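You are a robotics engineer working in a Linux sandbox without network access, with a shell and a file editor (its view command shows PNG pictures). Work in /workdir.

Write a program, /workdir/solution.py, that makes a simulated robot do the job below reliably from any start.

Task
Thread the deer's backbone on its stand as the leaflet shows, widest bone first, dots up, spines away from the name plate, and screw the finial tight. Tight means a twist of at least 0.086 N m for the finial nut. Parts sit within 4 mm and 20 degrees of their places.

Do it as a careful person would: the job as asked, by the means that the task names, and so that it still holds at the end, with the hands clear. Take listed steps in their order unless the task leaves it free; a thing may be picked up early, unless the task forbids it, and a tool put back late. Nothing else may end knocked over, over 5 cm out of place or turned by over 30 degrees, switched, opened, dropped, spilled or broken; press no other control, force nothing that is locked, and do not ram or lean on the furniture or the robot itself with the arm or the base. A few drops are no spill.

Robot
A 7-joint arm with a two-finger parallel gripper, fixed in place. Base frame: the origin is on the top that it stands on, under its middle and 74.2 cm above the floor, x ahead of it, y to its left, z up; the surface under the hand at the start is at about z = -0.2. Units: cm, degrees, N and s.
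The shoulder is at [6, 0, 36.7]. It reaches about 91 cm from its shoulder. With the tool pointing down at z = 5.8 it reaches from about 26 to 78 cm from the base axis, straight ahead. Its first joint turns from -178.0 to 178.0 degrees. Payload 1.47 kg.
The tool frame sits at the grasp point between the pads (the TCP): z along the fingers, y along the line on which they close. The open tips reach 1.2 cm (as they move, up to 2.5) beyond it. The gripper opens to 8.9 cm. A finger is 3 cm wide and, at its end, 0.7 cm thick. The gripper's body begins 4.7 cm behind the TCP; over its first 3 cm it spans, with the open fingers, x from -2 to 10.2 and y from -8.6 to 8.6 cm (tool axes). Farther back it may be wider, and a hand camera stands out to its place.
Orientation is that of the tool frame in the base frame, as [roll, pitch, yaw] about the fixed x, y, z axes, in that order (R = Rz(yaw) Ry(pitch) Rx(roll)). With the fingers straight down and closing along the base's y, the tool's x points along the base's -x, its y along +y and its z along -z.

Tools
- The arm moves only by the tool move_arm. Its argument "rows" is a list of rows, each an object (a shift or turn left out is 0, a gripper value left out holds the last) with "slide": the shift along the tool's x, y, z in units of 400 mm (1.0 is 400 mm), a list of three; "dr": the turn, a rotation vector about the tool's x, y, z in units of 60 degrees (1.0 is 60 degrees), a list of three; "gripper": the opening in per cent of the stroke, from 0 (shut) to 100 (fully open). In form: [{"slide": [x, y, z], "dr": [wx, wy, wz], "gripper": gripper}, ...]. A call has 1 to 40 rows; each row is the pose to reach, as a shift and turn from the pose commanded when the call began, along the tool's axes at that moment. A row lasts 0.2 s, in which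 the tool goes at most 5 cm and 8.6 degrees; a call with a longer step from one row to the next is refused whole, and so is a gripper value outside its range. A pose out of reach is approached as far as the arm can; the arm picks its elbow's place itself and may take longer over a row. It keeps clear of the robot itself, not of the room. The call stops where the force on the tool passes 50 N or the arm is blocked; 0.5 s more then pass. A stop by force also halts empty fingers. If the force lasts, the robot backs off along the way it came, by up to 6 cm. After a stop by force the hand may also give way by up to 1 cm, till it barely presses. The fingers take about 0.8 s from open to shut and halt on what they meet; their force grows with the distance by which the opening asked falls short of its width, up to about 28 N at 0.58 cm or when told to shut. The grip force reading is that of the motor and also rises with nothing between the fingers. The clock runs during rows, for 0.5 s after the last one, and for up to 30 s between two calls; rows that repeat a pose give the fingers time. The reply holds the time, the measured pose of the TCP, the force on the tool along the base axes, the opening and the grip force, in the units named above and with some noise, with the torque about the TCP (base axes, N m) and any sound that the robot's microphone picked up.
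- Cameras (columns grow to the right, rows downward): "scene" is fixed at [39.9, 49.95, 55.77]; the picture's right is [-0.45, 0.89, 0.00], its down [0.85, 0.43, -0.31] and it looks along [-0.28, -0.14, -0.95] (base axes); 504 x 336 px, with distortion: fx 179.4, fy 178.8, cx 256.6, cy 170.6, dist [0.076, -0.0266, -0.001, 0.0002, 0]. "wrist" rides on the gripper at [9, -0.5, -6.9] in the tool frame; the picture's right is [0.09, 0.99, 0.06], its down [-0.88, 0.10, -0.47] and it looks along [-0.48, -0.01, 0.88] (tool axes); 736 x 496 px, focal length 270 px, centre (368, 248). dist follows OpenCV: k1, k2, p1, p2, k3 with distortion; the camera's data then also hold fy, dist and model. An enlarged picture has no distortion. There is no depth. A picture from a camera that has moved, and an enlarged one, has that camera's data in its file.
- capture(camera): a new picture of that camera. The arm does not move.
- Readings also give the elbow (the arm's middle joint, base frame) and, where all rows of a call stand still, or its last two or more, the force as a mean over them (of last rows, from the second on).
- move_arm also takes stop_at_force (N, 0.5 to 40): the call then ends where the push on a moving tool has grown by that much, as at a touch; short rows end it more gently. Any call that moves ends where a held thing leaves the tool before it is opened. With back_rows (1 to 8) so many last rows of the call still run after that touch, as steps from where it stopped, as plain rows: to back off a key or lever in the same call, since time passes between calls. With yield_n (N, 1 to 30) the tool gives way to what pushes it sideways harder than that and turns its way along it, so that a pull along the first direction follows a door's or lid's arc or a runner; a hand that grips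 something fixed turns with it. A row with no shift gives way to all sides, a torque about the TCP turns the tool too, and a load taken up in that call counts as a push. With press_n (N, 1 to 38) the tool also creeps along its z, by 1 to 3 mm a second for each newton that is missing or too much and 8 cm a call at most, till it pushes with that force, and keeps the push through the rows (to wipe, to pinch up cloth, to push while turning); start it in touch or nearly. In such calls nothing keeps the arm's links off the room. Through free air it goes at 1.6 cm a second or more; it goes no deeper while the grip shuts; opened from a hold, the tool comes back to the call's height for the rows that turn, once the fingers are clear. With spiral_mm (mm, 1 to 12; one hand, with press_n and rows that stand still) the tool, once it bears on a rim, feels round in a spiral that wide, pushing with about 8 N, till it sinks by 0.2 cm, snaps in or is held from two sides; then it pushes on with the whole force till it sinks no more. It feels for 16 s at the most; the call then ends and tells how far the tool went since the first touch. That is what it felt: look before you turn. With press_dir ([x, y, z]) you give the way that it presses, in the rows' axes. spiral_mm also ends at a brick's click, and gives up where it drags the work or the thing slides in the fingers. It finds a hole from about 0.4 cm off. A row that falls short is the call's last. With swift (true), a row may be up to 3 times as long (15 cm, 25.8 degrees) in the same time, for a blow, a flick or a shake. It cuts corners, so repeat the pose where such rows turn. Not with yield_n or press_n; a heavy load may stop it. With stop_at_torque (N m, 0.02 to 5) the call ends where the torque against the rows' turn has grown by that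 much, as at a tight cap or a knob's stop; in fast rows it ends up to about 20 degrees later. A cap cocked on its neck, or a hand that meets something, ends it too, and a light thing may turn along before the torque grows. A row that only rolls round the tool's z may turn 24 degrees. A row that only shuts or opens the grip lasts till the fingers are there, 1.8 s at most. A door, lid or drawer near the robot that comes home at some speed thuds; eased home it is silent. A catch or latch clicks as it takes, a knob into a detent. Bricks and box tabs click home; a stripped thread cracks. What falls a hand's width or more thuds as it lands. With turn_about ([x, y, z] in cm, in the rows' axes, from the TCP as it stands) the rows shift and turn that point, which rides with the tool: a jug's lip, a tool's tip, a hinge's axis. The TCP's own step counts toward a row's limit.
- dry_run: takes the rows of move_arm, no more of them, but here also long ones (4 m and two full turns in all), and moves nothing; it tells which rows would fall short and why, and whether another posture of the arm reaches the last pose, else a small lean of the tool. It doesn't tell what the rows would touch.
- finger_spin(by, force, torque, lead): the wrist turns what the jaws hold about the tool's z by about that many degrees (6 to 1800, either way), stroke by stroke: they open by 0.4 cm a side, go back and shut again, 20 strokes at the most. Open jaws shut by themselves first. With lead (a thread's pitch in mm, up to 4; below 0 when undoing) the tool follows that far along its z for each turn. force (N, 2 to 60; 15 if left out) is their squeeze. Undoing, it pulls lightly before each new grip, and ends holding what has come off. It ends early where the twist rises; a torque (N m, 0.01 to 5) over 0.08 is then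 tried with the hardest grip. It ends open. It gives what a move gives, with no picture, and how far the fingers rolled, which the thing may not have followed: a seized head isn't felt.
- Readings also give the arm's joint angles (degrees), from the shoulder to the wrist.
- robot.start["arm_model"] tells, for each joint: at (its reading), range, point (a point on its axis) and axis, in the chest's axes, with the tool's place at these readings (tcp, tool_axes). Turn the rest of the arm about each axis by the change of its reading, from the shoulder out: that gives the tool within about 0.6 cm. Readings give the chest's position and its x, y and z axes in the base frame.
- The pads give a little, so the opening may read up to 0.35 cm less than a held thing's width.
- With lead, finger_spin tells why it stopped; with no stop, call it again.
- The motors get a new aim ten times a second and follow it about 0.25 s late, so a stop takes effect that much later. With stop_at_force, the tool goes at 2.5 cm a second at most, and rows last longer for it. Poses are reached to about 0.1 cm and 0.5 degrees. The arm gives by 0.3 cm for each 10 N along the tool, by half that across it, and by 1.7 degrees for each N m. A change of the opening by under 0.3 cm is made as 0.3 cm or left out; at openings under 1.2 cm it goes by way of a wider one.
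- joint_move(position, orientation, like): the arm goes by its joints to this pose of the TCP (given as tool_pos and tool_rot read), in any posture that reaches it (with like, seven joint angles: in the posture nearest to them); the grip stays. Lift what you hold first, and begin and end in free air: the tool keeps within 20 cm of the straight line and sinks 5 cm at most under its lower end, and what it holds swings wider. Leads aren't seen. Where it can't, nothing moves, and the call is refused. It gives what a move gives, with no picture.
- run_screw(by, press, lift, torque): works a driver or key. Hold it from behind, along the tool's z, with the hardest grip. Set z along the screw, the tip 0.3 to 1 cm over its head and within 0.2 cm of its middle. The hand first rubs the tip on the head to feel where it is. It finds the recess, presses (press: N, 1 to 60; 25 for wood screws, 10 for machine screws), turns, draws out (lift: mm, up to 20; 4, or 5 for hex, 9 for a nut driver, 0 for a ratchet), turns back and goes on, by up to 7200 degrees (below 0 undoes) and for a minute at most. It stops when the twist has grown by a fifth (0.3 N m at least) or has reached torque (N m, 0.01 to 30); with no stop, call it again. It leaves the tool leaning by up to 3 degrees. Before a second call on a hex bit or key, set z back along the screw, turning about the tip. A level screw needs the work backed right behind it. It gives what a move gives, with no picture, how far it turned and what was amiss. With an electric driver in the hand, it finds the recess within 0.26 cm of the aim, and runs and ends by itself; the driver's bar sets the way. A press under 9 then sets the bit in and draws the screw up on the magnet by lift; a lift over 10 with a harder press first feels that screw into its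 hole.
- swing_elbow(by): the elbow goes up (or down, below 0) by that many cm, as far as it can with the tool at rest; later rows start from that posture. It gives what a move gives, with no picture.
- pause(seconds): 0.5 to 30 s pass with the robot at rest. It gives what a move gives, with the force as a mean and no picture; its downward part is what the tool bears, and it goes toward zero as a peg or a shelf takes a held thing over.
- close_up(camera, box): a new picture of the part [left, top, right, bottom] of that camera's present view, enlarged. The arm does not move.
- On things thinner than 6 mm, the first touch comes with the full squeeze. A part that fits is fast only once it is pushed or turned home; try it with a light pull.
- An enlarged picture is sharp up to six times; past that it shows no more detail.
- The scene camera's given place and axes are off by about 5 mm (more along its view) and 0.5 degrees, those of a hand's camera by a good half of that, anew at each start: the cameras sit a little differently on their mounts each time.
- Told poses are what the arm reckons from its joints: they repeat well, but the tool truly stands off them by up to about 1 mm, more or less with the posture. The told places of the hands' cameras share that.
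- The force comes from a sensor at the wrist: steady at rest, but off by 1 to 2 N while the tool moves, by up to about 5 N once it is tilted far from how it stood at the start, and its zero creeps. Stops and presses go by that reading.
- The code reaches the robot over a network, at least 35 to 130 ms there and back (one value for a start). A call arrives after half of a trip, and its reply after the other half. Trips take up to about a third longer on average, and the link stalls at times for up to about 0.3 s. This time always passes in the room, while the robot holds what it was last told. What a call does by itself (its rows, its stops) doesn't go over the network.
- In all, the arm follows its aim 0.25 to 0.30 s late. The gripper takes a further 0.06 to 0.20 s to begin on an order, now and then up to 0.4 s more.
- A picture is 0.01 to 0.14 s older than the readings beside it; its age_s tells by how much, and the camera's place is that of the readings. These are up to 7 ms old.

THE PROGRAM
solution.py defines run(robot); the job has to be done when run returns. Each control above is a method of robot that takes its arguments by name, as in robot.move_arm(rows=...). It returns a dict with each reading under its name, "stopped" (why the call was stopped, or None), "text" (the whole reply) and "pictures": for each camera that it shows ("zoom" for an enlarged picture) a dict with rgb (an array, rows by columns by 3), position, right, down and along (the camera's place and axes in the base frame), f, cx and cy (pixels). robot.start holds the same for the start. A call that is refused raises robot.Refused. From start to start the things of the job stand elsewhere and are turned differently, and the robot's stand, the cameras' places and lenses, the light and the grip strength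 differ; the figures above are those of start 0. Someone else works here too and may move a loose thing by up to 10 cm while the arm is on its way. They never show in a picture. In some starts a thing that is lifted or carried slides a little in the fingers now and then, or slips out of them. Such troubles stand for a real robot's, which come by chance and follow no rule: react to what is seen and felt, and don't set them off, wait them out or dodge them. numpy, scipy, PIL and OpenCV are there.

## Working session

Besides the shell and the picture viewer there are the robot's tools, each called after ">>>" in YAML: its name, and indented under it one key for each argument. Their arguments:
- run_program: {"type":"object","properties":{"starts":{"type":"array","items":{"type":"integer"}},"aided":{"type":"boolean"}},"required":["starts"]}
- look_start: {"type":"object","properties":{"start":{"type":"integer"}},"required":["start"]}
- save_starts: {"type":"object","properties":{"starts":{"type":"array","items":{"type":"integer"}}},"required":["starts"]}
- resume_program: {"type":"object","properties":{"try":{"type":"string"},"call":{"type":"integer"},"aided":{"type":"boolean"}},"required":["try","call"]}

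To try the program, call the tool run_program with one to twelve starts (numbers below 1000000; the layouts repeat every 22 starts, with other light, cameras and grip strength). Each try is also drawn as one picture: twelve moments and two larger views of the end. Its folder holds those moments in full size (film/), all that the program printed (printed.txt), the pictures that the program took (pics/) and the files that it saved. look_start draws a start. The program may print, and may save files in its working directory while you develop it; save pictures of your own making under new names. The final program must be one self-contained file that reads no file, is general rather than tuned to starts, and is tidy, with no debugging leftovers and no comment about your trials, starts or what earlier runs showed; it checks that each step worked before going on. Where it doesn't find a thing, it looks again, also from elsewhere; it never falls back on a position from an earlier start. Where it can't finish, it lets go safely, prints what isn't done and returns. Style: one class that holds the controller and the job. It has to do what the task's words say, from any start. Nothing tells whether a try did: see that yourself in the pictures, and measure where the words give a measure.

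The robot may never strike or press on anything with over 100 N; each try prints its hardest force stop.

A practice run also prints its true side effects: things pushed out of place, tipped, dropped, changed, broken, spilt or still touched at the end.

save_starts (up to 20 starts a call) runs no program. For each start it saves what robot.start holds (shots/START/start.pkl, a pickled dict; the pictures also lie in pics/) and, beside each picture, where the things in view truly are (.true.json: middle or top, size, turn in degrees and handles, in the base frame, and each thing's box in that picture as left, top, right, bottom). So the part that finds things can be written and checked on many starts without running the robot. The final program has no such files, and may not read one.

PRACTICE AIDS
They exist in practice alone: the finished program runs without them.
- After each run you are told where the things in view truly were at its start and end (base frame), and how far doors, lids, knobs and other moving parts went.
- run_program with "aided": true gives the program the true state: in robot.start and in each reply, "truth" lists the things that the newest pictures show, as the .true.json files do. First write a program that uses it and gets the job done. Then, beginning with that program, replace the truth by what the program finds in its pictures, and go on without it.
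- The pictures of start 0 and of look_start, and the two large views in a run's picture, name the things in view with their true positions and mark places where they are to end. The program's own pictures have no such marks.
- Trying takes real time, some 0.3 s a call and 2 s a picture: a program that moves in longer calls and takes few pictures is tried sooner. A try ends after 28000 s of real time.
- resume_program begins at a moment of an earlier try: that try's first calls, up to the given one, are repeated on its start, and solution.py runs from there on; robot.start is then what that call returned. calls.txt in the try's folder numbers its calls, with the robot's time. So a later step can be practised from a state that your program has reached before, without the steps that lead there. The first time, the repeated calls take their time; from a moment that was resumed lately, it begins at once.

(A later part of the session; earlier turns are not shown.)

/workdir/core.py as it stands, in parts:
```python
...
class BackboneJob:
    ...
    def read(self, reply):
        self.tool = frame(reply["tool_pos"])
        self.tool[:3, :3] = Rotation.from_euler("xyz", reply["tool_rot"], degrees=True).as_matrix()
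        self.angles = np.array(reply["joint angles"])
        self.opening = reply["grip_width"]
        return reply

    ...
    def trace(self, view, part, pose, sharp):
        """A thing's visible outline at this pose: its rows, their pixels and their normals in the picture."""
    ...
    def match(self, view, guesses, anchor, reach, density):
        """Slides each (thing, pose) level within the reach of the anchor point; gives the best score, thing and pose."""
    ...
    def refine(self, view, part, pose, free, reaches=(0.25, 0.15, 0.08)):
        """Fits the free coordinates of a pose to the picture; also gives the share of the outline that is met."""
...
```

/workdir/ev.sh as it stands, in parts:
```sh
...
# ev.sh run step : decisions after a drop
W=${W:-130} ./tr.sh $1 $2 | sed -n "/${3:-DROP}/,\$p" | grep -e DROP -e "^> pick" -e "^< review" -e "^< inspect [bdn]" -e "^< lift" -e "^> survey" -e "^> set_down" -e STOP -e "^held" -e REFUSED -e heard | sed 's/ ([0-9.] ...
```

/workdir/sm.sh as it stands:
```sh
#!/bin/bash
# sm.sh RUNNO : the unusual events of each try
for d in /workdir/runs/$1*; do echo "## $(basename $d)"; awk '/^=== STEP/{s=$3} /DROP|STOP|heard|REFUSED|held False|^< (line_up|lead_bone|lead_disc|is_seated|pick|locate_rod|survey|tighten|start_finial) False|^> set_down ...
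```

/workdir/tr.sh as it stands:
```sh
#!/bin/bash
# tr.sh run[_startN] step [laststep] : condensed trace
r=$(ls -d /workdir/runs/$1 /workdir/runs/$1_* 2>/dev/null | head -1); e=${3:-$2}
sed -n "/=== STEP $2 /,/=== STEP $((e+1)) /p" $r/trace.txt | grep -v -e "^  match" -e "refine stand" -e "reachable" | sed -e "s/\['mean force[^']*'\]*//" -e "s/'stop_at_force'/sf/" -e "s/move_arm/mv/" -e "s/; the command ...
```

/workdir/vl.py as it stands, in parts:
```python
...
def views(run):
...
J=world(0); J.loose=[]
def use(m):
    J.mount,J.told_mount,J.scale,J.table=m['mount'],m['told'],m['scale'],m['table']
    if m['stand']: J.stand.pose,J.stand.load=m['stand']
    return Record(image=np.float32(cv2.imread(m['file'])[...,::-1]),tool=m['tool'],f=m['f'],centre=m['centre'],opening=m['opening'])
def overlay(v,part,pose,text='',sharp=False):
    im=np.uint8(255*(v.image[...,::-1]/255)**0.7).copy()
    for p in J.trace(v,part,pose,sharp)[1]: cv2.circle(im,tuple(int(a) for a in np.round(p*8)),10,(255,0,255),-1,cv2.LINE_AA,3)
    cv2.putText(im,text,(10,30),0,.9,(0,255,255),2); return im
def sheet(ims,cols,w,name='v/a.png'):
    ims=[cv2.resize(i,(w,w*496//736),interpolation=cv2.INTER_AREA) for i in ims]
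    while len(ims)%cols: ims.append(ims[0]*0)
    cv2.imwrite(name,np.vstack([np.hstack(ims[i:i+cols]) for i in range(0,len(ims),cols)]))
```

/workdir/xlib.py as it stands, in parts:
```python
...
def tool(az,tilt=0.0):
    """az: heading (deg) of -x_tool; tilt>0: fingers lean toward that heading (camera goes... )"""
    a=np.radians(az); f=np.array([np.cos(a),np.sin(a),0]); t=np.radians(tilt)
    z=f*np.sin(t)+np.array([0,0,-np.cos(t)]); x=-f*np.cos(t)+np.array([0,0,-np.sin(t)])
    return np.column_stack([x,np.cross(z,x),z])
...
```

>>> run_program:
  starts: [128,129,130,131,114,113]

```text
start 128: the program ran to its end; ended at 729 s after 434 calls; force stops 0; side effects: none; picture: runs/034_start128/film.png
truly, at the start (base frame, cm): red-dotted vertebra middle [37.5, -35.0, 0.5], turned -163.0 degrees; felt disc middle [61.3, -13.4, 1.4], turned -69.0 degrees; orange-dotted vertebra middle [39.4, 13.0, 0.5], turned 175.0 degrees; felt disc middle [63.1, -18.0, 1.4], turned -69.0 degrees; yellow-dotted vertebra middle [35.3, -17.5, 0.5], turned 35.0 degrees; felt disc middle [64.8, -22.6, 1.4], turned -69.0 degrees; green-dotted vertebra middle [52.5, -0.4, 0.5], turned -49.0 degrees; felt disc middle [66.6, -27.2, 1.4], turned -69.0 degrees; blue-dotted vertebra middle [22.7, 7.1, 0.5], turned 162.0 degrees; felt disc middle [68.4, -31.8, 1.4], turned -69.0 degrees; purple-dotted vertebra middle [25.2, -13.9, 0.5], turned -83.0 degrees; finial nut middle [58.9, -47.7, 0.6], turned -29.0 degrees; backbone stand middle [44.8, -10.3, 8.1], turned -37.0 degrees; disc board middle [64.8, -22.6, 0.8], turned -69.0 degrees
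truly, at the end (base frame, cm): red-dotted vertebra middle [45.6, -9.2, 3.3], turned -37.0 degrees; orange-dotted vertebra middle [45.6, -9.3, 5.6], turned -38.0 degrees; yellow-dotted vertebra middle [45.5, -9.3, 7.9], turned -36.0 degrees; green-dotted vertebra middle [45.5, -9.3, 10.2], turned -37.0 degrees; blue-dotted vertebra middle [45.5, -9.4, 12.4], turned -37.0 degrees; felt disc middle [44.7, -10.4, 13.6], turned -60.0 degrees; purple-dotted vertebra middle [45.4, -9.5, 14.7], turned -38.0 degrees; finial nut middle [44.7, -10.3, 16.7], turned 16.0 degrees; backbone stand middle [44.7, -10.3, 8.1], turned -37.0 degrees; backbone leaflet middle [63.0, 12.9, 12.2], turned -47.0 degrees; disc board middle [64.8, -22.6, 0.8], turned -69.0 degrees
The backbone is threaded and the finial is tight.
real 1606 s

start 129: the program ran to its end; ended at 840 s after 522 calls; force stops 0; side effects: none; picture: runs/034_start129/film.png
truly, at the start (base frame, cm): red-dotted vertebra middle [36.4, -14.9, 0.1], turned -173.0 degrees; felt disc middle [66.2, -11.6, 1.1], turned -48.0 degrees; orange-dotted vertebra middle [19.8, 11.9, 0.1], turned 133.0 degrees; felt disc middle [69.5, -15.3, 1.1], turned -48.0 degrees; yellow-dotted vertebra middle [55.6, -19.2, 0.1], turned -14.0 degrees; felt disc middle [72.7, -19.0, 1.1], turned -48.0 degrees; green-dotted vertebra middle [25.3, 26.1, 0.1], turned 3.0 degrees; felt disc middle [76.0, -22.6, 1.1], turned -48.0 degrees; blue-dotted vertebra middle [39.0, 8.3, 0.1], turned -161.0 degrees; felt disc middle [79.3, -26.3, 1.1], turned -48.0 degrees; purple-dotted vertebra middle [32.0, -7.7, 0.1], turned 12.0 degrees; finial nut middle [56.0, -0.5, 0.2], turned 5.0 degrees; backbone stand middle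 [45.1, -3.2, 7.7], turned -41.0 degrees; backbone leaflet middle [59.3, 19.3, 11.9], turned -39.0 degrees; disc board middle [72.7, -19.0, 0.4], turned -48.0 degrees
truly, at the end (base frame, cm): red-dotted vertebra middle [46.0, -2.2, 2.9], turned -40.0 degrees; orange-dotted vertebra middle [46.0, -2.2, 5.2], turned -41.0 degrees; yellow-dotted vertebra middle [45.9, -2.2, 7.5], turned -41.0 degrees; green-dotted vertebra middle [45.9, -2.3, 9.8], turned -41.0 degrees; blue-dotted vertebra middle [45.9, -2.4, 12.0], turned -41.0 degrees; felt disc middle [45.1, -3.3, 13.2], turned -151.0 degrees; purple-dotted vertebra middle [45.8, -2.4, 14.3], turned -41.0 degrees; finial nut middle [45.1, -3.2, 16.2], turned 142.0 degrees; backbone stand middle [45.1, -3.2, 7.7], turned -41.0 degrees; backbone leaflet middle [59.3, 19.3, 11.9], turned -39.0 degrees; disc board middle [72.7, -19.0, 0.4], turned -48.0 degrees
The backbone is threaded and the finial is tight.
real 1485 s

start 130: the program ran to its end; ended at 791 s after 459 calls; force stops 0; side effects: none; picture: runs/034_start130/film.png
truly, at the start (base frame, cm): red-dotted vertebra middle [70.6, 34.8, 0.5], turned 45.0 degrees; felt disc middle [35.4, -7.0, 1.5], turned -141.0 degrees; orange-dotted vertebra middle [31.8, 0.3, 0.5], turned -86.0 degrees; felt disc middle [31.4, -10.3, 1.5], turned -141.0 degrees; yellow-dotted vertebra middle [55.9, 29.3, 0.5], turned -138.0 degrees; felt disc middle [27.4, -13.6, 1.5], turned -141.0 degrees; green-dotted vertebra middle [26.6, 12.6, 0.5], turned 23.0 degrees; felt disc middle [23.4, -16.8, 1.5], turned -141.0 degrees; blue-dotted vertebra middle [39.4, 33.9, 0.5], turned -138.0 degrees; felt disc middle [19.4, -20.1, 1.5], turned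 -141.0 degrees; purple-dotted vertebra middle [44.8, -0.3, 0.5], turned -75.0 degrees; finial nut middle [26.1, -22.6, 0.7], turned 165.0 degrees; backbone leaflet middle [66.8, -3.9, 13.6], turned -146.0 degrees; backbone stand middle [40.6, 11.3, 8.5], turned -83.0 degrees; disc board middle [27.4, -13.6, 0.9], turned -141.0 degrees
truly, at the end (base frame, cm): red-dotted vertebra middle [42.0, 11.4, 3.5], turned -82.0 degrees; orange-dotted vertebra middle [41.9, 11.4, 5.9], turned -84.0 degrees; yellow-dotted vertebra middle [41.9, 11.4, 8.3], turned -84.0 degrees; green-dotted vertebra middle [41.8, 11.4, 10.7], turned -84.0 degrees; blue-dotted vertebra middle [41.7, 11.4, 13.0], turned -84.0 degrees; purple-dotted vertebra middle [41.7, 11.3, 15.4], turned -84.0 degrees; finial nut middle [40.6, 11.3, 17.5], turned -74.0 degrees; backbone stand middle [40.6, 11.3, 8.5], turned -84.0 degrees; backbone leaflet middle [66.8, -3.9, 13.6], turned -146.0 degrees; disc board middle [27.4, -13.6, 0.9], turned -141.0 degrees
The backbone is threaded and the finial is tight.
real 1855 s

start 131: the program ran to its end; ended at 754 s after 441 calls; force stops 0; side effects: none; picture: runs/034_start131/film.png
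truly, at the start (base frame, cm): red-dotted vertebra middle [61.3, -31.9, 0.5], turned 53.0 degrees; felt disc middle [62.7, -11.8, 1.5], turned -47.0 degrees; orange-dotted vertebra middle [27.6, 12.4, 0.5], turned -174.0 degrees; felt disc middle [66.2, -15.5, 1.5], turned -47.0 degrees; yellow-dotted vertebra middle [21.4, 21.2, 0.5], turned -119.0 degrees; felt disc middle [69.6, -19.2, 1.5], turned -47.0 degrees; green-dotted vertebra middle [33.2, 7.9, 0.5], turned 77.0 degrees; felt disc middle [73.1, -22.9, 1.5], turned -47.0 degrees; blue-dotted vertebra middle [30.3, -15.8, 0.5], turned 39.0 degrees; felt disc middle [76.6, -26.6, 1.5], turned -47.0 degrees; purple-dotted vertebra middle [24.4, -10.9, 0.5], turned -89.0 degrees; finial nut middle [52.1, -17.2, 0.7], turned 102.0 degrees; backbone stand middle [41.0, -6.3, 8.4], turned -76.0 degrees; disc board middle [69.6, -19.2, 0.9], turned -47.0 degrees
truly, at the end (base frame, cm): red-dotted vertebra middle [42.3, -6.0, 3.4], turned -76.0 degrees; orange-dotted vertebra middle [42.3, -6.0, 5.8], turned -76.0 degrees; yellow-dotted vertebra middle [42.2, -6.0, 8.1], turned -76.0 degrees; green-dotted vertebra middle [42.2, -6.0, 10.4], turned -76.0 degrees; blue-dotted vertebra middle [42.1, -6.1, 12.8], turned -76.0 degrees; purple-dotted vertebra middle [42.0, -6.1, 15.1], turned -76.0 degrees; finial nut middle [41.0, -6.3, 17.1], turned -23.0 degrees; backbone stand middle [41.0, -6.3, 8.4], turned -76.0 degrees; backbone leaflet middle [63.1, 10.7, 13.3], turned -44.0 degrees; disc board middle [69.6, -19.2, 0.9], turned -47.0 degrees
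The backbone is threaded and the finial is tight.
real 1533 s

start 114: the program ran to its end; ended at 778 s after 433 calls; force stops 0; side effects: none; picture: runs/034_start114/film.png
truly, at the start (base frame, cm): red-dotted vertebra middle [42.2, 13.8, 0.6], turned 178.0 degrees; felt disc middle [60.7, 1.0, 1.6], turned -44.0 degrees; orange-dotted vertebra middle [33.4, 25.9, 0.6], turned -22.0 degrees; felt disc middle [64.3, -2.5, 1.6], turned -44.0 degrees; yellow-dotted vertebra middle [66.1, -25.6, 0.6], turned 7.0 degrees; felt disc middle [68.0, -6.0, 1.6], turned -44.0 degrees; green-dotted vertebra middle [42.3, -20.3, 0.6], turned -67.0 degrees; felt disc middle [71.7, -9.5, 1.6], turned -44.0 degrees; blue-dotted vertebra middle [16.9, 13.0, 0.6], turned 129.0 degrees; felt disc middle [75.3, -13.0, 1.6], turned -44.0 degrees; purple-dotted vertebra middle [33.9, 37.6, 0.6], turned 61.0 degrees; finial nut middle [32.7, -5.1, 0.8], turned -91.0 degrees; backbone stand middle [47.7, -4.5, 8.5], turned -75.0 degrees; disc board middle [68.0, -6.0, 1.0], turned -44.0 degrees; backbone leaflet middle [62.5, 23.1, 12.2], turned -41.0 degrees
truly, at the end (base frame, cm): red-dotted vertebra middle [49.1, -4.2, 3.5], turned -76.0 degrees; felt disc middle [47.7, -4.5, 4.7], turned -107.0 degrees; orange-dotted vertebra middle [49.0, -4.1, 5.9], turned -75.0 degrees; yellow-dotted vertebra middle [49.0, -4.1, 8.2], turned -75.0 degrees; green-dotted vertebra middle [48.9, -4.1, 10.5], turned -75.0 degrees; blue-dotted vertebra middle [48.8, -4.1, 12.9], turned -76.0 degrees; purple-dotted vertebra middle [48.8, -4.1, 15.2], turned -74.0 degrees; finial nut middle [47.7, -4.5, 17.2], turned 80.0 degrees; backbone stand middle [47.7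, -4.5, 8.5], turned -75.0 degrees; disc board middle [68.0, -6.0, 1.0], turned -44.0 degrees; backbone leaflet middle [62.5, 23.1, 12.2], turned -41.0 degrees
The backbone is threaded and the finial is tight.
real 1760 s

start 113: the program ran to its end; ended at 772 s after 482 calls; force stops 0; side effects: none; picture: runs/034_start113/film.png
truly, at the start (base frame, cm): red-dotted vertebra middle [29.5, -53.9, 0.5], turned 26.0 degrees; felt disc middle [39.8, -38.7, 1.4], turned -55.0 degrees; orange-dotted vertebra middle [19.6, -4.0, 0.5], turned 51.0 degrees; felt disc middle [42.8, -42.8, 1.4], turned -55.0 degrees; yellow-dotted vertebra middle [17.0, -24.2, 0.5], turned -164.0 degrees; felt disc middle [45.7, -47.0, 1.4], turned -55.0 degrees; green-dotted vertebra middle [38.8, -62.4, 0.5], turned 69.0 degrees; felt disc middle [48.7, -51.1, 1.4], turned -55.0 degrees; blue-dotted vertebra middle [34.3, -31.8, 0.5], turned 96.0 degrees; felt disc middle [51.6, -55.3, 1.4], turned -55.0 degrees; purple-dotted vertebra middle [3.8, -32.4, 0.5], turned -165.0 degrees; finial nut middle [37.1, -46.6, 0.6], turned -123.0 degrees; backbone stand middle [26.3, -37.8, 8.3], turned -52.0 degrees; backbone leaflet middle [49.2, -20.4, 13.2], turned -55.0 degrees; disc board middle [45.7, -47.0, 0.8], turned -55.0 degrees
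truly, at the end (base frame, cm): red-dotted vertebra middle [27.4, -36.8, 3.4], turned -52.0 degrees; felt disc middle [26.3, -37.8, 4.6], turned -115.0 degrees; orange-dotted vertebra middle [27.3, -36.9, 5.7], turned -52.0 degrees; felt disc middle [26.2, -37.8, 6.9], turned -12.0 degrees; yellow-dotted vertebra middle [27.3, -37.0, 8.1], turned -52.0 degrees; green-dotted vertebra middle [27.2, -37.0, 10.4], turned -52.0 degrees; blue-dotted vertebra middle [27.1, -37.0, 12.8], turned -52.0 degrees; felt disc middle [26.3, -37.8, 14.0], turned -115.0 degrees; purple-dotted vertebra middle [27.1, -37.1, 15.1], turned -52.0 degrees; finial nut middle [26.2, -37.8, 17.1], turned -62.0 degrees; backbone stand middle [26.2, -37.8, 8.3], turned -52.0 degrees; backbone leaflet middle [49.2, -20.4, 13.2], turned -55.0 degrees; disc board middle [45.7, -47.0, 0.8], turned -55.0 degrees
The backbone is threaded and the finial is tight.
real 1613 s
```

```bash
cd /workdir && N=16 ./sm.sh 034 | grep -v -e "stopped in row .*: force" -e finger_spin | cut -c1-170; for d in runs/034*; do echo $d; grep -h "finger_spin" $d/trace.txt | sed -e "s/{.*}//" -e "s/'mean force[^']*', //" -e "s/, 'stopped.*//" -e "s/the twist at the wrist rose to the//" | cut -c1-170; done
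```

```text
## 034_start113
: > survey [ 26.34 -37.76]
4: > set_down 0
6:  REFUSED joint_move it found no way there; nothing moved
6:  #198 t254.2 move_arm 37 {'stop_at_force': 10} [17.57, -28.22, 8.6] F [0.0, 0.3, 0.1] Tz -0.01 w 0.0 22.5 STOP stopped in row 5: the held thing left the tool
6: < line_up False
6: held False ([4.452, 0.015, 2.785], 'axis', array([ 0.1, -0.1]))
6: > set_down 0
6: > survey [ 17.52 -28.23]
6:  REFUSED joint_move it found no way there; nothing moved
10: > set_down 0
12: < lead_bone False
## 034_start114
: > survey [47.61 -4.67]
10: > set_down 0
## 034_start128
: > survey [ 45.2 -10.38]
8: > set_down 0
10: > set_down 0
## 034_start129
: > survey [45.1 -3.51]
4: > set_down 0
9: < is_seated False
9: > shake_down disc0 [45.11 -3.26 10.74] yaw -41.0 tilt 0.0 [45.16 -2.42 16.32] yaw -137.6 tilt 153.1
10: > set_down 0
11: held False ([-1.222, 0.03, 3.054], 'axis', array([32.31, 0.09]))
11: < line_up False
11: held False ([-1.348, 0.097, 3.083], 'axis', array([36.04, -5.79]))
11: < line_up False
11: held False ([-1.275, 0.111, 2.977], 'axis', array([39.83, -9.73]))
11: < line_up False
11: < lead_disc False
## 034_start130
: > survey [40.21 11.41]
2: > set_down 0
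4:  REFUSED joint_move it found no way there; nothing moved
## 034_start131
: > survey [40.62 -5.61]
runs/034_start113
   #469 t656.0 finger_spin   [26.26, -37.78, 19.14] F [-0.1, 0.1, 0.1] Tz -0.01 w 3.72 0.0  ['fingers rolled: 720.0', 'strokes: 5']
   #471 t706.2 finger_spin   [26.28, -37.76, 19.07] F [-0.3, -0.1, 0.3] Tz 0.0 w 3.72 0.0  ['fingers rolled: 720.0', 'strokes: 5']
   #473 t763.5 finger_spin   [26.2, -37.75, 19.21] F [0.0, 0.0, 0.3] Tz -0.01 w 3.72 0.0 STOP  torque asked for ['fingers rolled: 647.0', 'strokes: 6'
runs/034_start114
   #420 t629.4 finger_spin   [47.69, -4.5, 19.3] F [0.2, -0.2, 0.2] Tz 0.01 w 3.56 0.1  ['fingers rolled: 720.0', 'strokes: 6']
   #422 t680.1 finger_spin   [47.72, -4.44, 19.24] F [0.6, -0.2, 0.4] Tz 0.01 w 3.56 0.1  ['fingers rolled: 720.0', 'strokes: 6']
   #424 t730.5 finger_spin   [47.74, -4.49, 19.28] F [-0.1, -0.4, -0.1] Tz 0.0 w 3.56 0.1  ['fingers rolled: 720.0', 'strokes: 6']
   #426 t769.2 finger_spin   [47.7, -4.45, 19.27] F [0.2, -0.8, 0.3] Tz 0.01 w 3.52 0.1 STOP  torque asked for ['fingers rolled: 478.0', 'strokes: 5'
runs/034_start128
   #421 t587.1 finger_spin   [44.77, -10.4, 18.79] F [0.7, -0.1, -0.5] Tz 0.01 w 3.43 0.0  ['fingers rolled: 720.0', 'strokes: 5']
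   #423 t635.7 finger_spin   [44.76, -10.38, 18.54] F [0.8, -0.1, -0.6] Tz 0.01 w 3.43 0.0  ['fingers rolled: 720.0', 'strokes: 5']
   #425 t684.3 finger_spin   [44.75, -10.41, 18.52] F [0.6, -0.1, -0.3] Tz 0.01 w 3.43 0.0  ['fingers rolled: 720.0', 'strokes: 5']
   #427 t720.2 finger_spin   [44.74, -10.4, 18.77] F [1.0, 0.1, -0.4] Tz 0.01 w 3.43 0.1 STOP  torque asked for ['fingers rolled: 364.0', 'strokes: 4'
runs/034_start129
   #511 t733.1 finger_spin   [45.14, -3.22, 18.18] F [0.4, 0.0, 0.0] Tz -0.02 w 3.47 0.1  ['fingers rolled: 720.0', 'strokes: 5']
   #513 t782.5 finger_spin   [45.08, -3.24, 18.13] F [0.2, 0.1, 0.1] Tz -0.01 w 3.47 0.0  ['fingers rolled: 720.0', 'strokes: 5']
   #515 t830.4 finger_spin   [45.07, -3.22, 18.24] F [0.3, -0.2, -0.1] Tz 0.0 w 3.44 0.0 STOP  torque asked for ['fingers rolled: 521.0', 'strokes: 5'
runs/034_start130
   #445 t641.1 finger_spin   [40.59, 11.27, 19.58] F [-0.4, -0.5, 0.0] Tz 0.0 w 3.71 0.1  ['fingers rolled: 720.0', 'strokes: 5']
   #447 t692.3 finger_spin   [40.54, 11.27, 19.53] F [-0.4, -0.2, 0.1] Tz 0.0 w 3.64 0.0  ['fingers rolled: 720.0', 'strokes: 6']
   #449 t743.6 finger_spin   [40.58, 11.3, 19.47] F [-0.7, -0.2, -0.2] Tz -0.01 w 3.71 0.0  ['fingers rolled: 720.0', 'strokes: 6']
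   #451 t781.6 finger_spin   [40.58, 11.29, 19.52] F [-0.5, -0.2, 0.2] Tz -0.01 w 3.67 0.0 STOP  torque asked for ['fingers rolled: 380.0', 'strokes: 5'
runs/034_start131
   #428 t622.8 finger_spin   [40.95, -6.32, 19.08] F [-0.1, 0.3, 0.0] Tz 0.01 w 3.6 0.2  ['fingers rolled: 720.0', 'strokes: 5']
   #430 t672.2 finger_spin   [40.93, -6.27, 19.05] F [0.1, 0.3, 0.2] Tz 0.01 w 3.52 0.1  ['fingers rolled: 720.0', 'strokes: 5']
   #432 t721.6 finger_spin   [40.97, -6.27, 19.2] F [-0.2, 0.4, 0.2] Tz 0.0 w 3.52 0.1  ['fingers rolled: 720.0', 'strokes: 5']
   #434 t745.0 finger_spin   [40.96, -6.34, 19.2] F [-0.3, 0.5, 0.4] Tz 0.0 w 3.52 0.0 STOP  torque asked for ['fingers rolled: 84.0', 'strokes: 3'
```

```bash
cd /workdir && W=135 ./tr.sh 034_start129 11 | grep -v -e "^> " -e "refine tip" -e check_stand -e locate_rod | sed 's/ ([0-9.]*s)//; s/Tz [-0-9.]* //' | cut -c1-120 | head -90
```

```text
=== STEP 11 after call 374
   #375 t532.2 mv 2  [51.81, -2.44, 23.8] F [0.0, 0.3, 0.0] w 3.69 0.1  
   #376 t535.5 joint_move   [78.89, -26.24, 8.14] F [0.3, 0.5, -0.9] w 3.69 0.1 q [-20  72   1  49  -4  41   9]  
   #377 t536.6 pause  {'seconds': 0.5} [78.91, -26.21, 8.19] F [0.6, 0.4, -0.7] w 3.69 0.0  
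  refine disc pic[133] q0.87 [ 79.29 -26.35   0.84] yaw 0.0 d [-0.08 -0.01  0.03]
< inspect disc0 [ 79.28 -26.35   0.82] yaw 130.0
< review disc0 [ 79.28 -26.35   0.82] yaw 130.0
   #379 t538.0 mv 2  [78.93, -26.14, 5.6] F [1.1, 0.7, -1.0] w 3.69 0.1  
   #380 t540.2 mv 8 {sf: 5} [78.98, -26.18, 3.24] F [0.6, 0.2, -0.9] w 3.69 0.1  
   #381 t541.7 mv 2  [78.98, -26.18, 3.24] F [0.7, 0.2, -0.7] w 2.57 2.1  
   #382 t543.7 mv 7  [78.98, -26.18, 4.62] F [0.6, 0.2, -0.9] w 2.57 1.6  
   #383 t545.2 mv 4  [78.99, -26.22, 8.24] F [0.7, 0.0, -0.7] w 2.57 1.9  
  refine disc pic[135] q0.76 [ 78.86 -26.17   5.08] yaw -50.7 tilt 18.4 d [-0.44  0.21 -0.71]
held True ([-1.105, 0.031, 2.938], 'axis', array([34.  , -1.34]))
< lift True
< pick True
< fetch None
   #386 t548.9 joint_move   [44.97, 3.47, 23.8] F [0.3, 0.0, 0.0] w 2.57 1.4 q [  3  -8   2 141   0  46 136]  
< inspect stand0 [45.15 -3.27 -0.79] yaw 139.0
   #389 t550.9 mv 5  [51.85, -2.49, 23.76] F [0.0, 0.4, -0.1] w 2.57 1.2  
  refine disc pic[139] q0.65 [52.59 -1.59 20.72] yaw -156.6 tilt 33.0 d [ 0.06  0.05 -0.09]
  refine disc pic[139] q0.69 [52.62 -1.56 20.69] yaw -156.6 tilt 34.1 d [-0.06  0.06 -0.12]
held True ([-1.222, 0.03, 3.054], 'axis', array([32.31,  0.09]))
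   #392 t553.2 mv 6  [45.55, -2.73, 22.35] F [-0.9, -0.3, 0.1] w 2.57 1.6  
   #393 t554.2 mv 2  [45.63, -2.72, 19.96] F [-0.8, -0.4, 0.4] w 2.57 1.2  
  refine disc pic[140] q0.59 [45.14 -3.18 16.4 ] yaw -153.2 tilt 9.3 d [ 0.01  0.1  -0.35]
  refine disc pic[140] q0.59 [45.14 -3.27 16.65] yaw -153.0 tilt 1.9 d [-0.05 -0.05 -0.1 ]
held False ([-1.222, 0.03, 3.054], 'axis', array([32.31,  0.09]))
< line_up False
   #395 t555.7 mv 3  [45.61, -2.73, 21.82] F [-1.0, -0.1, 0.3] w 2.57 1.3  
  refine disc pic[141] q0.71 [45.11 -3.23 18.47] yaw -153.0 tilt 3.9 d [ 0.01  0.05 -0.14]
  refine disc pic[141] q0.61 [45.11 -3.24 18.46] yaw -153.0 tilt 2.6 d [ 0.01  0.04 -0.15]
held True ([-1.337, 0.059, 3.148], 'axis', array([34.99, -2.15]))
< fetch None
   #397 t556.9 joint_move   [45.62, -2.72, 26.04] F [-0.8, -0.6, 0.6] w 2.57 1.4 q [  9  11   0 116 -22  81 148]  
   #398 t558.5 joint_move   [45.04, 3.42, 23.81] F [0.1, 0.3, 0.0] w 2.51 0.8 q [  6  -8  -1 141   0  46 136]  
< inspect stand0 [45.19 -3.28 -0.79] yaw 139.0
   #401 t560.5 mv 5  [51.89, -2.44, 23.77] F [-0.1, 0.2, -0.1] w 2.51 0.9  
  refine disc pic[145] q0.61 [52.75 -1.38 20.57] yaw -157.1 tilt 35.5 d [ 0.03  0.04 -0.07]
  refine disc pic[145] q0.57 [52.31 -1.9  21.48] yaw -157.6 tilt 36.3 d [-0.56 -0.66  0.84]
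held True ([-1.387, 0.056, 3.215], 'axis', array([33.2 , -1.77]))
   #404 t562.8 mv 6  [45.54, -2.7, 22.61] F [-0.7, -0.3, 0.2] w 2.51 0.5  
   #405 t563.9 mv 2  [45.56, -2.69, 20.1] F [-0.6, -0.2, 0.2] w 2.51 0.8  
  refine disc pic[146] q0.60 [45.16 -3.3  16.3 ] yaw -152.7 tilt 3.3 d [ 0.03  0.04 -0.4 ]
  refine disc pic[146] q0.61 [45.12 -3.27 16.83] yaw -152.7 tilt 5.3 d [-0.06  0.    0.13]
held True ([-1.348, 0.097, 3.083], 'axis', array([36.04, -5.79]))
   #407 t565.1 mv 2  [45.58, -2.4, 20.01] F [-0.5, -0.3, 0.2] w 2.51 0.9  
  refine disc pic[147] q0.59 [45.19 -3.36 16.79] yaw -153.1 tilt 11.8 d [ 0.02 -0.08  0.  ]
  refine disc pic[147] q0.58 [45.16 -3.49 17.92] yaw -153.3 tilt 27.7 d [-0.11 -0.22  1.14]
held False ([-1.348, 0.097, 3.083], 'axis', array([36.04, -5.79]))
< line_up False
   #409 t566.6 mv 3  [45.51, -2.44, 21.82] F [-0.7, -0.3, 0.0] w 2.51 0.8  
  refine disc pic[148] q0.57 [45.06 -3.25 18.75] yaw -153.0 tilt 6.9 d [-0.04  0.04  0.17]
  refine disc pic[148] q0.60 [45.09 -3.26 18.7 ] yaw -153.3 tilt 6.9 d [-0.13  0.02  0.13]
held True ([-1.275, 0.111, 2.977], 'axis', array([39.83, -9.73]))
< fetch None
   #411 t567.8 joint_move   [45.55, -2.4, 26.01] F [-0.6, -0.3, 0.0] w 2.51 0.5 q [ 15  12  -3 116 -26  82 155]  
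   #412 t569.3 joint_move   [44.96, 3.43, 23.83] F [0.0, 0.3, -0.1] w 2.51 1.2 q [ 10  -8  -5 141  -1  47 136]  
< inspect stand0 [45.16 -3.28 -0.79] yaw 139.0
   #415 t571.4 mv 5  [51.8, -2.48, 23.79] F [-0.1, 0.3, -0.1] w 2.51 0.6  
  refine disc pic[152] q0.52 [52.59 -1.37 20.82] yaw -165.3 tilt 55.0 d [0.05 0.06 0.01]
  refine disc pic[152] q0.54 [52.17 -1.87 21.64] yaw -164.8 tilt 53.9 d [-0.52 -0.62  0.82]
held False ([-1.275, 0.111, 2.977], 'axis', array([39.83, -9.73]))
< line_up False
   #418 t572.8 mv 2  [51.78, -2.46, 23.8] F [0.0, 0.4, 0.0] w 2.51 0.7  
  refine disc pic[153] q0.63 [52.55 -1.52 20.85] yaw -157.8 tilt 35.5 d [ 0.01 -0.1   0.04]
  refine disc pic[153] q0.56 [52.29 -1.71 21.37] yaw -164.9 tilt 56.2 d [-0.39 -0.32  0.56]
held True ([-1.203, 0.037, 2.935], 'axis', array([33.3 ,  0.56]))
< fetch None
   #420 t574.3 joint_move   [44.94, 3.51, 23.78] F [0.1, 0.2, 0.1] w 2.51 1.1 q [ 10  -8  -5 141  -1  46 136]  
< inspect stand0 [45.19 -3.28 -0.79] yaw 139.0
   #423 t576.3 mv 5  [51.88, -2.5, 23.76] F [0.2, 0.3, 0.1] w 2.51 0.6  
  refine disc pic[157] q0.61 [52.65 -1.46 20.82] yaw -157.0 tilt 34.1 d [ 0.02  0.05 -0.03]
  refine disc pic[157] q0.65 [52.25 -1.97 21.58] yaw -159.2 tilt 44.1 d [-0.53 -0.64  0.74]
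held True ([-0.603, 0.022, 2.198], 'axis', array([38.64, -9.86]))
   #426 t578.8 mv 7  [45.59, -2.24, 21.14] F [-0.7, -0.2, 0.0] w 2.51 1.0  
   #427 t579.8 mv 2  [45.59, -2.21, 18.72] F [-0.8, -0.4, 0.2] w 2.51 0.6  
  refine disc pic[158] q0.60 [45.2  -3.18 16.41] yaw -155.3 tilt 12.8 d [ 0.07  0.08 -0.36]
  refine disc pic[158] q0.66 [45.11 -3.1  16.86] yaw -154.1 tilt 5.7 d [-0.01  0.04  0.08]
held True ([-0.605, 0.122, 2.055], 'axis', array([ 39.01, -15.48]))
   #429 t581.1 mv 2  [45.55, -2.21, 18.58] F [-0.8, -0.4, -0.1] w 2.51 0.7  
  refine disc pic[159] q0.62 [45.12 -3.17 16.93] yaw -154.2 tilt 5.8 d [-0.05  0.06  0.16]
  refine disc pic[159] q0.60 [45.19 -3.32 16.76] yaw -154.5 tilt 12.5 d [ 0.02 -0.08 -0.  ]
held True ([-0.489, 0.151, 1.918], 'axis', array([ 39.84, -20.35]))
   #431 t582.4 mv 2  [45.53, -2.13, 18.42] F [-0.8, -0.5, -0.1] w 2.51 0.2  
  refine disc pic[160] q0.57 [45.2  -3.21 16.98] yaw -155.8 tilt 10.6 d [0.04 0.05 0.17]
  refine disc pic[160] q0.62 [45.31 -3.32 16.7 ] yaw -155.6 tilt 11.5 d [ 0.09 -0.01 -0.11]
held True ([-0.645, 0.042, 1.988], 'axis', array([ 47.09, -18.31]))
   #433 t583.8 mv 3  [45.65, -1.86, 18.03] F [-1.0, -0.4, 0.2] w 2.51 0.9  
< line_up True
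```

```bash
cd /workdir && W=150 ./tr.sh 034_start113 12 | sed -n '/> line_up/,$p' | grep -v -e "^> " -e check_stand -e locate_rod | sed 's/ ([0-9.]*s)//; s/Tz [-0-9.]* //' | cut -c1-130 | head -50
```

```text
   #415 t551.0 joint_move   [4.6, -35.71, 14.02] F [0.1, 0.2, -0.2] w 0.4 25.3 q [-82   1 -10 152   1  27 162]  
   #416 t553.3 joint_move   [27.44, -31.06, 24.78] F [-0.1, 0.0, 0.3] w 0.4 26.4 q [-57 -11   2 143   1  48  86]  
< inspect stand0 [ 26.24 -37.71  -0.44] yaw 128.1
  refine tip pic[140] q0.81 [ 26.27 -37.75  -0.31] yaw -51.9 d [-0.03 -0.01  0.  ]
   #419 t555.1 mv 5  [32.95, -38.24, 24.68] F [0.0, 0.3, 0.2] w 0.4 25.4  
  refine tip pic[141] q0.69 [ 26.24 -37.76  -0.31] yaw -51.9 d [-0.   -0.01  0.  ]
  refine bone pic[142] q0.98 [ 29.39 -40.98  21.83] yaw -51.9 d [ 0.01  0.   -0.04]
held True ([4.446, 0.001, 2.845], 'axis', array([-0.05, -0.34]))
   #422 t556.6 mv 3  [29.68, -34.99, 22.98] F [0.0, 0.3, 0.0] w 0.4 25.7  
   #423 t557.6 mv 2  [29.73, -35.02, 20.57] F [0.1, 0.1, 0.3] w 0.4 25.5  
  refine bone pic[143] q0.97 [ 26.22 -37.75  17.71] yaw -51.7 d [ 0.  0. -0.]
held True ([4.445, 0.0, 2.845], 'axis', array([-0.01, -0.38]))
   #425 t558.7 mv 2  [29.72, -35.0, 20.45] F [-0.1, 0.1, 0.1] w 0.4 25.9  
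< line_up True
   #426 t560.4 mv 22 {sf: 3} [29.74, -35.05, 19.94] F [0.1, 0.2, 0.1] w 0.4 25.9 STOP stopped in row 6: the force on the tool chan
< lead_bone False
   #427 t561.6 mv 3  [29.74, -35.07, 22.78] F [0.0, 0.3, 0.0] w 0.4 25.4  
  refine bone pic[144] q0.96 [ 26.24 -37.83  19.96] yaw -51.7 d [-0. -0.  0.]
held True ([4.447, 0.0, 2.841], 'axis', array([-0.08, -0.39]))
< fetch None
   #429 t562.7 joint_move   [27.4, -31.1, 24.75] F [0.1, 0.4, -0.3] w 0.4 25.3 q [-56 -11   0 143   0  48  86]  
< inspect stand0 [ 26.35 -37.58  -0.44] yaw 129.2
  refine tip pic[146] q0.87 [ 26.28 -37.73  -0.31] yaw -50.8 d [ 0.03 -0.    0.  ]
   #432 t564.6 mv 5  [33.11, -37.92, 24.7] F [-0.1, 0.5, -0.1] w 0.4 25.7  
  refine tip pic[147] q0.70 [ 26.27 -37.73  -0.31] yaw -50.8 d [-0.   -0.01  0.  ]
  refine bone pic[148] q0.98 [ 29.64 -40.7   21.9 ] yaw -50.8 d [ 0. -0. -0.]
held True ([4.445, -0.005, 2.842], 'axis', array([-0.04, -0.24]))
   #435 t566.0 mv 3  [29.68, -34.89, 23.07] F [0.1, -0.1, 0.2] w 0.4 25.7  
   #436 t567.0 mv 2  [29.71, -34.9, 20.58] F [-0.2, 0.1, 0.0] w 0.4 26.1  
  refine bone pic[149] q0.97 [ 26.24 -37.72  17.73] yaw -50.8 d [ 0.  0. -0.]
held True ([4.444, -0.005, 2.843], 'axis', array([-0.03, -0.27]))
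   #438 t568.1 mv 2  [29.66, -34.89, 20.35] F [0.0, 0.3, -0.1] w 0.4 25.5  
< line_up True
   #439 t573.1 mv 22 {sf: 3} [29.72, -34.92, 18.46] F [0.0, 0.0, 0.3] w 0.4 25.4  
   #440 t574.9 mv 6 {sf: 4} [29.71, -34.94, 18.07] F [-0.1, 0.1, 0.0] w 0.4 25.3  
< lowest_height 15.15
   #441 t576.1 mv 3 {sf: 5} [29.72, -34.92, 17.38] F [0.0, 0.2, 0.2] w 0.4 26.0  
< lead_bone True
   #442 t577.3 mv 2  [29.72, -34.92, 17.38] F [0.0, 0.3, 0.5] w 2.21 0.1  
   #443 t578.9 mv 5  [29.74, -34.93, 22.71] F [-0.2, 0.2, 0.2] w 2.21 0.1  
   #444 t579.9 joint_move   [27.31, -31.02, 24.77] F [0.0, 0.1, 0.2] w 2.21 0.1 q [-54 -12  -2 143   0  48  86]  
  refine bone pic[150] q0.89 [ 26.22 -37.71  14.33] yaw -51.7 d [0.01 0.06 0.  ]
   #446 t581.2 joint_move   [32.95, -38.12, 24.78] F [0.0, 0.1, 0.3] w 2.21 0.1 q [-53   5  -2 125   0  50  86]  
  refine bone pic[151] q0.84 [ 26.24 -37.73  14.33] yaw -51.8 d [-0.03 -0.    0.  ]
< is_seated True
< add None
=== STEP 13 after call 447
```

```bash
cd /workdir && cat > t21.py <<'E'
from vl import *
V=views('034_start129'); ims=[]
part=Record(kind='disc',rank=0)
for p in (135,139,140,146,152,158):
    m=V[p]; v=use(m); last=v.tool@m['held'][2]
    pose,q=J.refine(v,part,last,range(5),(.15,.1,.08))
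    ims.append(overlay(v,part,pose,'%d %.2f'%(p,q)))
sheet(ims,3,600)
E
python t21.py;  W=135 ./tr.sh 034_start129 11 | grep -v -e "^> " -e "refine tip" -e check_stand -e locate_rod | sed 's/ ([0-9.]*s)//; s/Tz [-0-9.]* //' | cut -c1-120 | tail -n +91
```

```text
   #434 t586.8 mv 9 {sf: 4} [45.71, -2.03, 16.69] F [-0.3, -1.7, 0.6] w 2.57 1.3 STOP stopped in row 9: the force on the
< lead_disc False
   #435 t588.4 mv 5  [45.65, -2.01, 21.81] F [-0.8, -0.5, 0.0] w 2.51 0.7  
  refine disc pic[161] q0.57 [45.15 -3.26 20.63] yaw -159.2 tilt 5.7 d [0.05 0.13 0.28]
  refine disc pic[161] q0.62 [45.28 -3.53 19.94] yaw -158.8 tilt 13.6 d [ 0.18 -0.26 -0.4 ]
held True ([-1.047, -0.04, 2.202], 'axis', array([46.55, -6.12]))
< fetch None
   #437 t589.6 joint_move   [45.67, -2.0, 26.03] F [-0.8, -0.4, 0.3] w 2.51 0.3 q [ 32  27 -16 106 -31  98 168]  
   #438 t591.5 joint_move   [45.04, 3.46, 23.79] F [0.1, 0.2, -0.1] w 2.51 0.1 q [  5  -8   0 141   0  46 137]  
< inspect stand0 [45.16 -3.28 -0.79] yaw 139.0
   #441 t593.5 mv 5  [51.86, -2.46, 23.76] F [0.0, 0.3, 0.0] w 2.51 0.3  
  refine disc pic[165] q0.67 [52.44 -1.83 21.62] yaw -164.4 tilt 48.9 d [-0.13 -0.15  0.07]
  refine disc pic[165] q0.57 [52.09 -2.09 22.02] yaw -167.2 tilt 60.2 d [-0.4  -0.32  0.47]
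held True ([-0.85, -0.047, 2.135], 'axis', array([42.07, -9.35]))
   #444 t596.2 mv 8  [45.56, -2.26, 21.24] F [-0.8, -0.4, 0.3] w 2.51 0.5  
   #445 t597.2 mv 2  [45.49, -2.27, 18.77] F [-0.9, -0.4, 0.4] w 2.51 1.0  
  refine disc pic[166] q0.57 [45.16 -3.33 16.67] yaw -156.8 tilt 6.9 d [ 0.05 -0.01 -0.11]
  refine disc pic[166] q0.81 [44.97 -3.31 17.52] yaw -159.7 tilt 36.0 d [-0.07 -0.17  0.74]
held True ([-0.232, -0.063, 1.7], 'axis', array([19.93, 14.42]))
   #447 t599.3 mv 6  [45.67, -3.23, 18.43] F [-0.7, -0.2, 0.8] w 2.51 0.8  
  refine disc pic[167] q0.87 [45.16 -3.28 16.75] yaw -156.6 tilt 1.2 d [ 0.    0.02 -0.06]
held True ([-0.269, -0.065, 1.751], 'axis', array([20.  , 15.09]))
   #449 t600.6 mv 2  [45.64, -3.22, 18.28] F [-0.8, -0.1, 0.9] w 2.51 0.3  
< line_up True
   #450 t603.1 mv 9 {sf: 4} [45.68, -3.2, 16.82] F [-0.7, -0.1, 0.8] w 2.51 0.8  
   #451 t607.3 mv 18 {sf: 6} [45.72, -3.23, 16.36] F [1.3, -1.6, 0.5] w 2.51 1.3  
   #452 t608.8 mv 4 {sf: 4} [45.69, -3.19, 16.1] F [0.5, -1.8, 3.3] w 2.51 1.1  
< lead_disc True
   #453 t610.2 mv 2  [45.68, -3.19, 15.99] F [-0.8, -0.1, 0.8] w 3.72 0.1  
   #454 t611.9 mv 5  [45.64, -3.22, 21.81] F [-0.8, 0.0, 0.7] w 3.72 0.1  
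   #455 t613.3 joint_move   [44.98, 3.55, 23.82] F [0.1, 0.0, -0.2] w 3.72 0.1 q [  4  -8   2 141   0  46 136]  
  refine disc pic[168] q0.89 [45.11 -3.28 12.99] yaw -41.0 d [0.04 0.02 0.  ]
   #457 t615.4 joint_move   [51.73, -2.4, 23.82] F [0.2, 0.3, -0.2] w 3.72 0.0 q [  0   4  -2 127   0  48 128]  
  refine disc pic[169] q0.80 [45.1  -3.3  12.99] yaw -41.0 d [0.02 0.02 0.  ]
< is_seated True
< add None
=== STEP 12 after call 458
```

View /workdir/v/a.png

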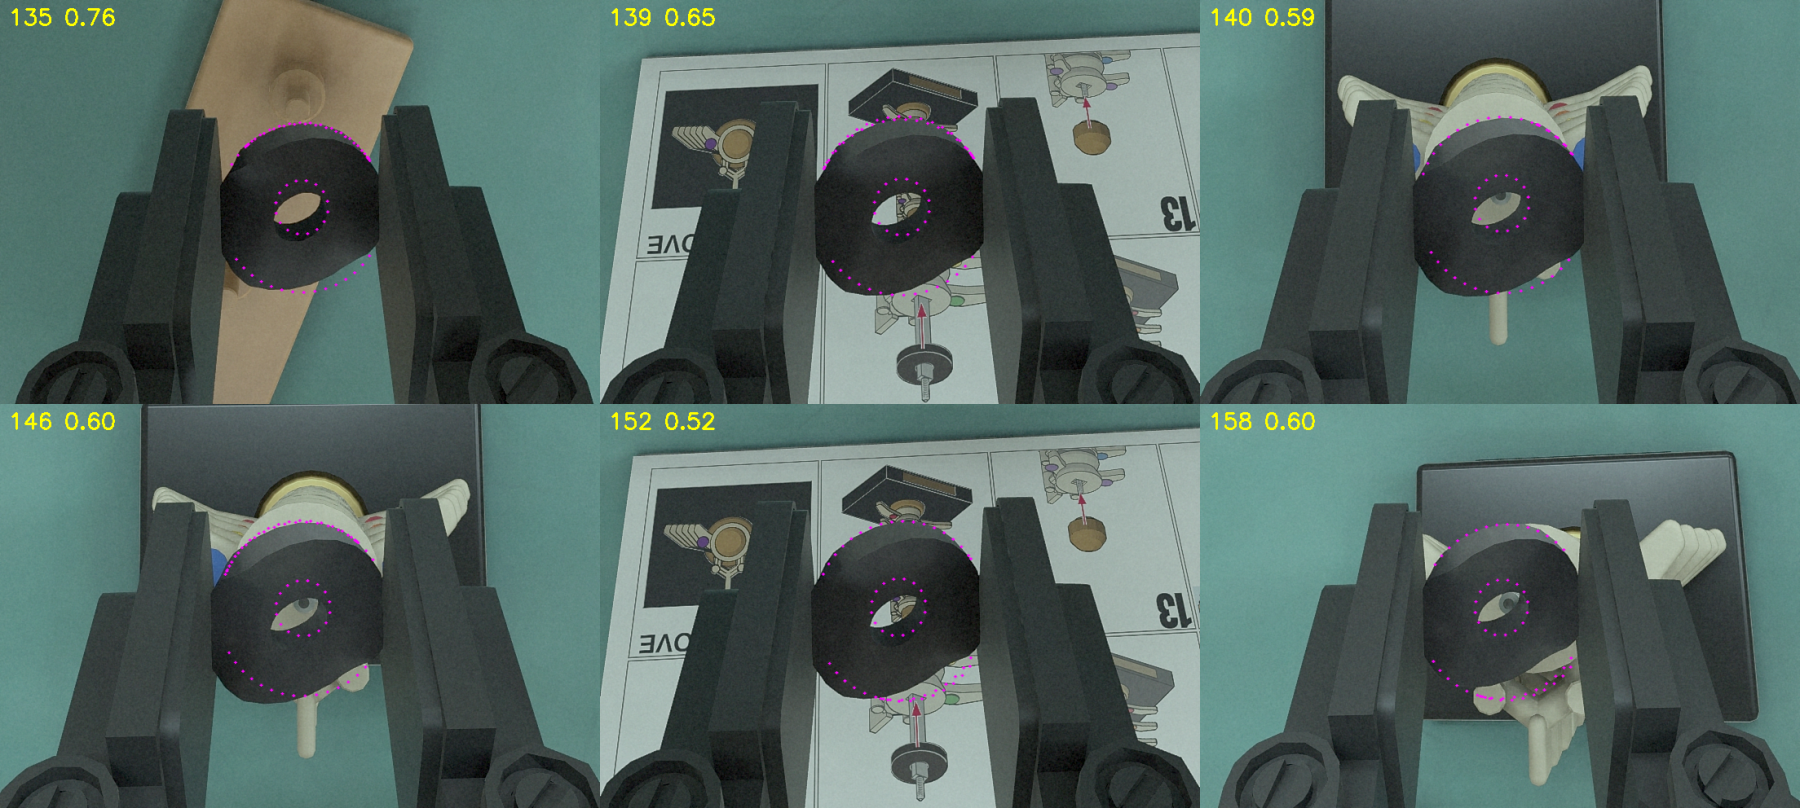

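```bash
cd /workdir && cat > dq.py <<'E'
import re,glob,sys
for d in sorted(sum((glob.glob(f'runs/{r}_*') for r in sys.argv[1:]),[])):
    t=open(d+'/trace.txt').read().split('=== STEP ')[1:]
    out=[]
    for s in t:
        k=int(s.split()[0])
        if k%2==0 or k==13: continue
        qs=[];row=[]
        for l in s.split('\n'):
            m=re.match(r'  refine disc pic\S+ q(\S+)',l)
            if m: qs.append(float(m[1]))
            elif l.startswith('held'):
                z=re.search(r'\(\[(\S+), (\S+), (\S+)\]',l)
                row.append(f"{int(100*max(qs or [0]))}"); zz=float(z[3]); qs=[]
            elif not l.startswith('  match'): qs=[]
        out.append(' '.join(row)+f' z{zz:.1f}'+' SHAKE'*('shake' in s))
    print(d[5:],' | '.join(out))
E
python dq.py 032 034
```

```text
032_start122 97 92 97 z2.1 SHAKE | 95 92 95 z2.1 | 95 90 97 z2.1 | 98 85 90 z2.0 | 92 89 95 z2.1
032_start123 95 92 87 z2.1 | 95 90 92 z2.1 | 90 83 91 z2.4 | 89 69 72 z2.7 | 76 70 77 z2.3
032_start124 95 97 94 z2.2 | 98 94 90 z2.2 | 97 97 90 z2.1 | 94 95 92 z2.2 | 95 95 89 z2.2
032_start125 92 90 95 z2.1 | 90 94 97 z2.1 | 97 94 95 z2.1 | 95 90 94 z2.1 | 97 89 92 z2.3
032_start126 97 87 89 z2.2 | 95 97 90 z2.2 | 92 90 89 z2.2 | 98 90 92 z2.2 | 97 89 92 z2.2
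032_start127 97 94 90 z2.1 | 98 98 92 z2.1 | 90 95 92 z2.2 | 97 92 87 z2.2 | 95 94 94 z2.1
034_start113 94 95 87 z2.1 | 89 90 84 z2.1 | 95 94 90 z2.1 | 95 87 87 z2.1 | 95 90 95 z2.3
034_start114 93 100 98 z2.2 | 98 92 100 z2.2 | 97 97 97 z2.2 | 100 95 98 z2.2 | 98 98 100 z2.2
034_start128 92 90 92 z2.1 | 89 94 95 z2.1 | 94 95 94 z2.1 | 95 97 97 z2.1 | 97 92 94 z2.1
034_start129 94 87 85 z2.1 | 94 89 85 z2.1 | 95 90 84 z2.1 | 92 72 71 z2.2 SHAKE | 76 69 59 71 61 61 59 60 54 63 65 66 62 62 62 67 81 87 z1.8
034_start130 95 98 100 z2.2 | 98 98 100 z2.2 | 97 95 95 z2.1 | 97 98 95 z2.2 | 100 95 95 z2.2
034_start131 98 98 97 z2.2 | 97 97 94 z2.2 | 98 95 97 z2.1 | 94 94 97 z2.2 | 92 95 92 z2.3
```

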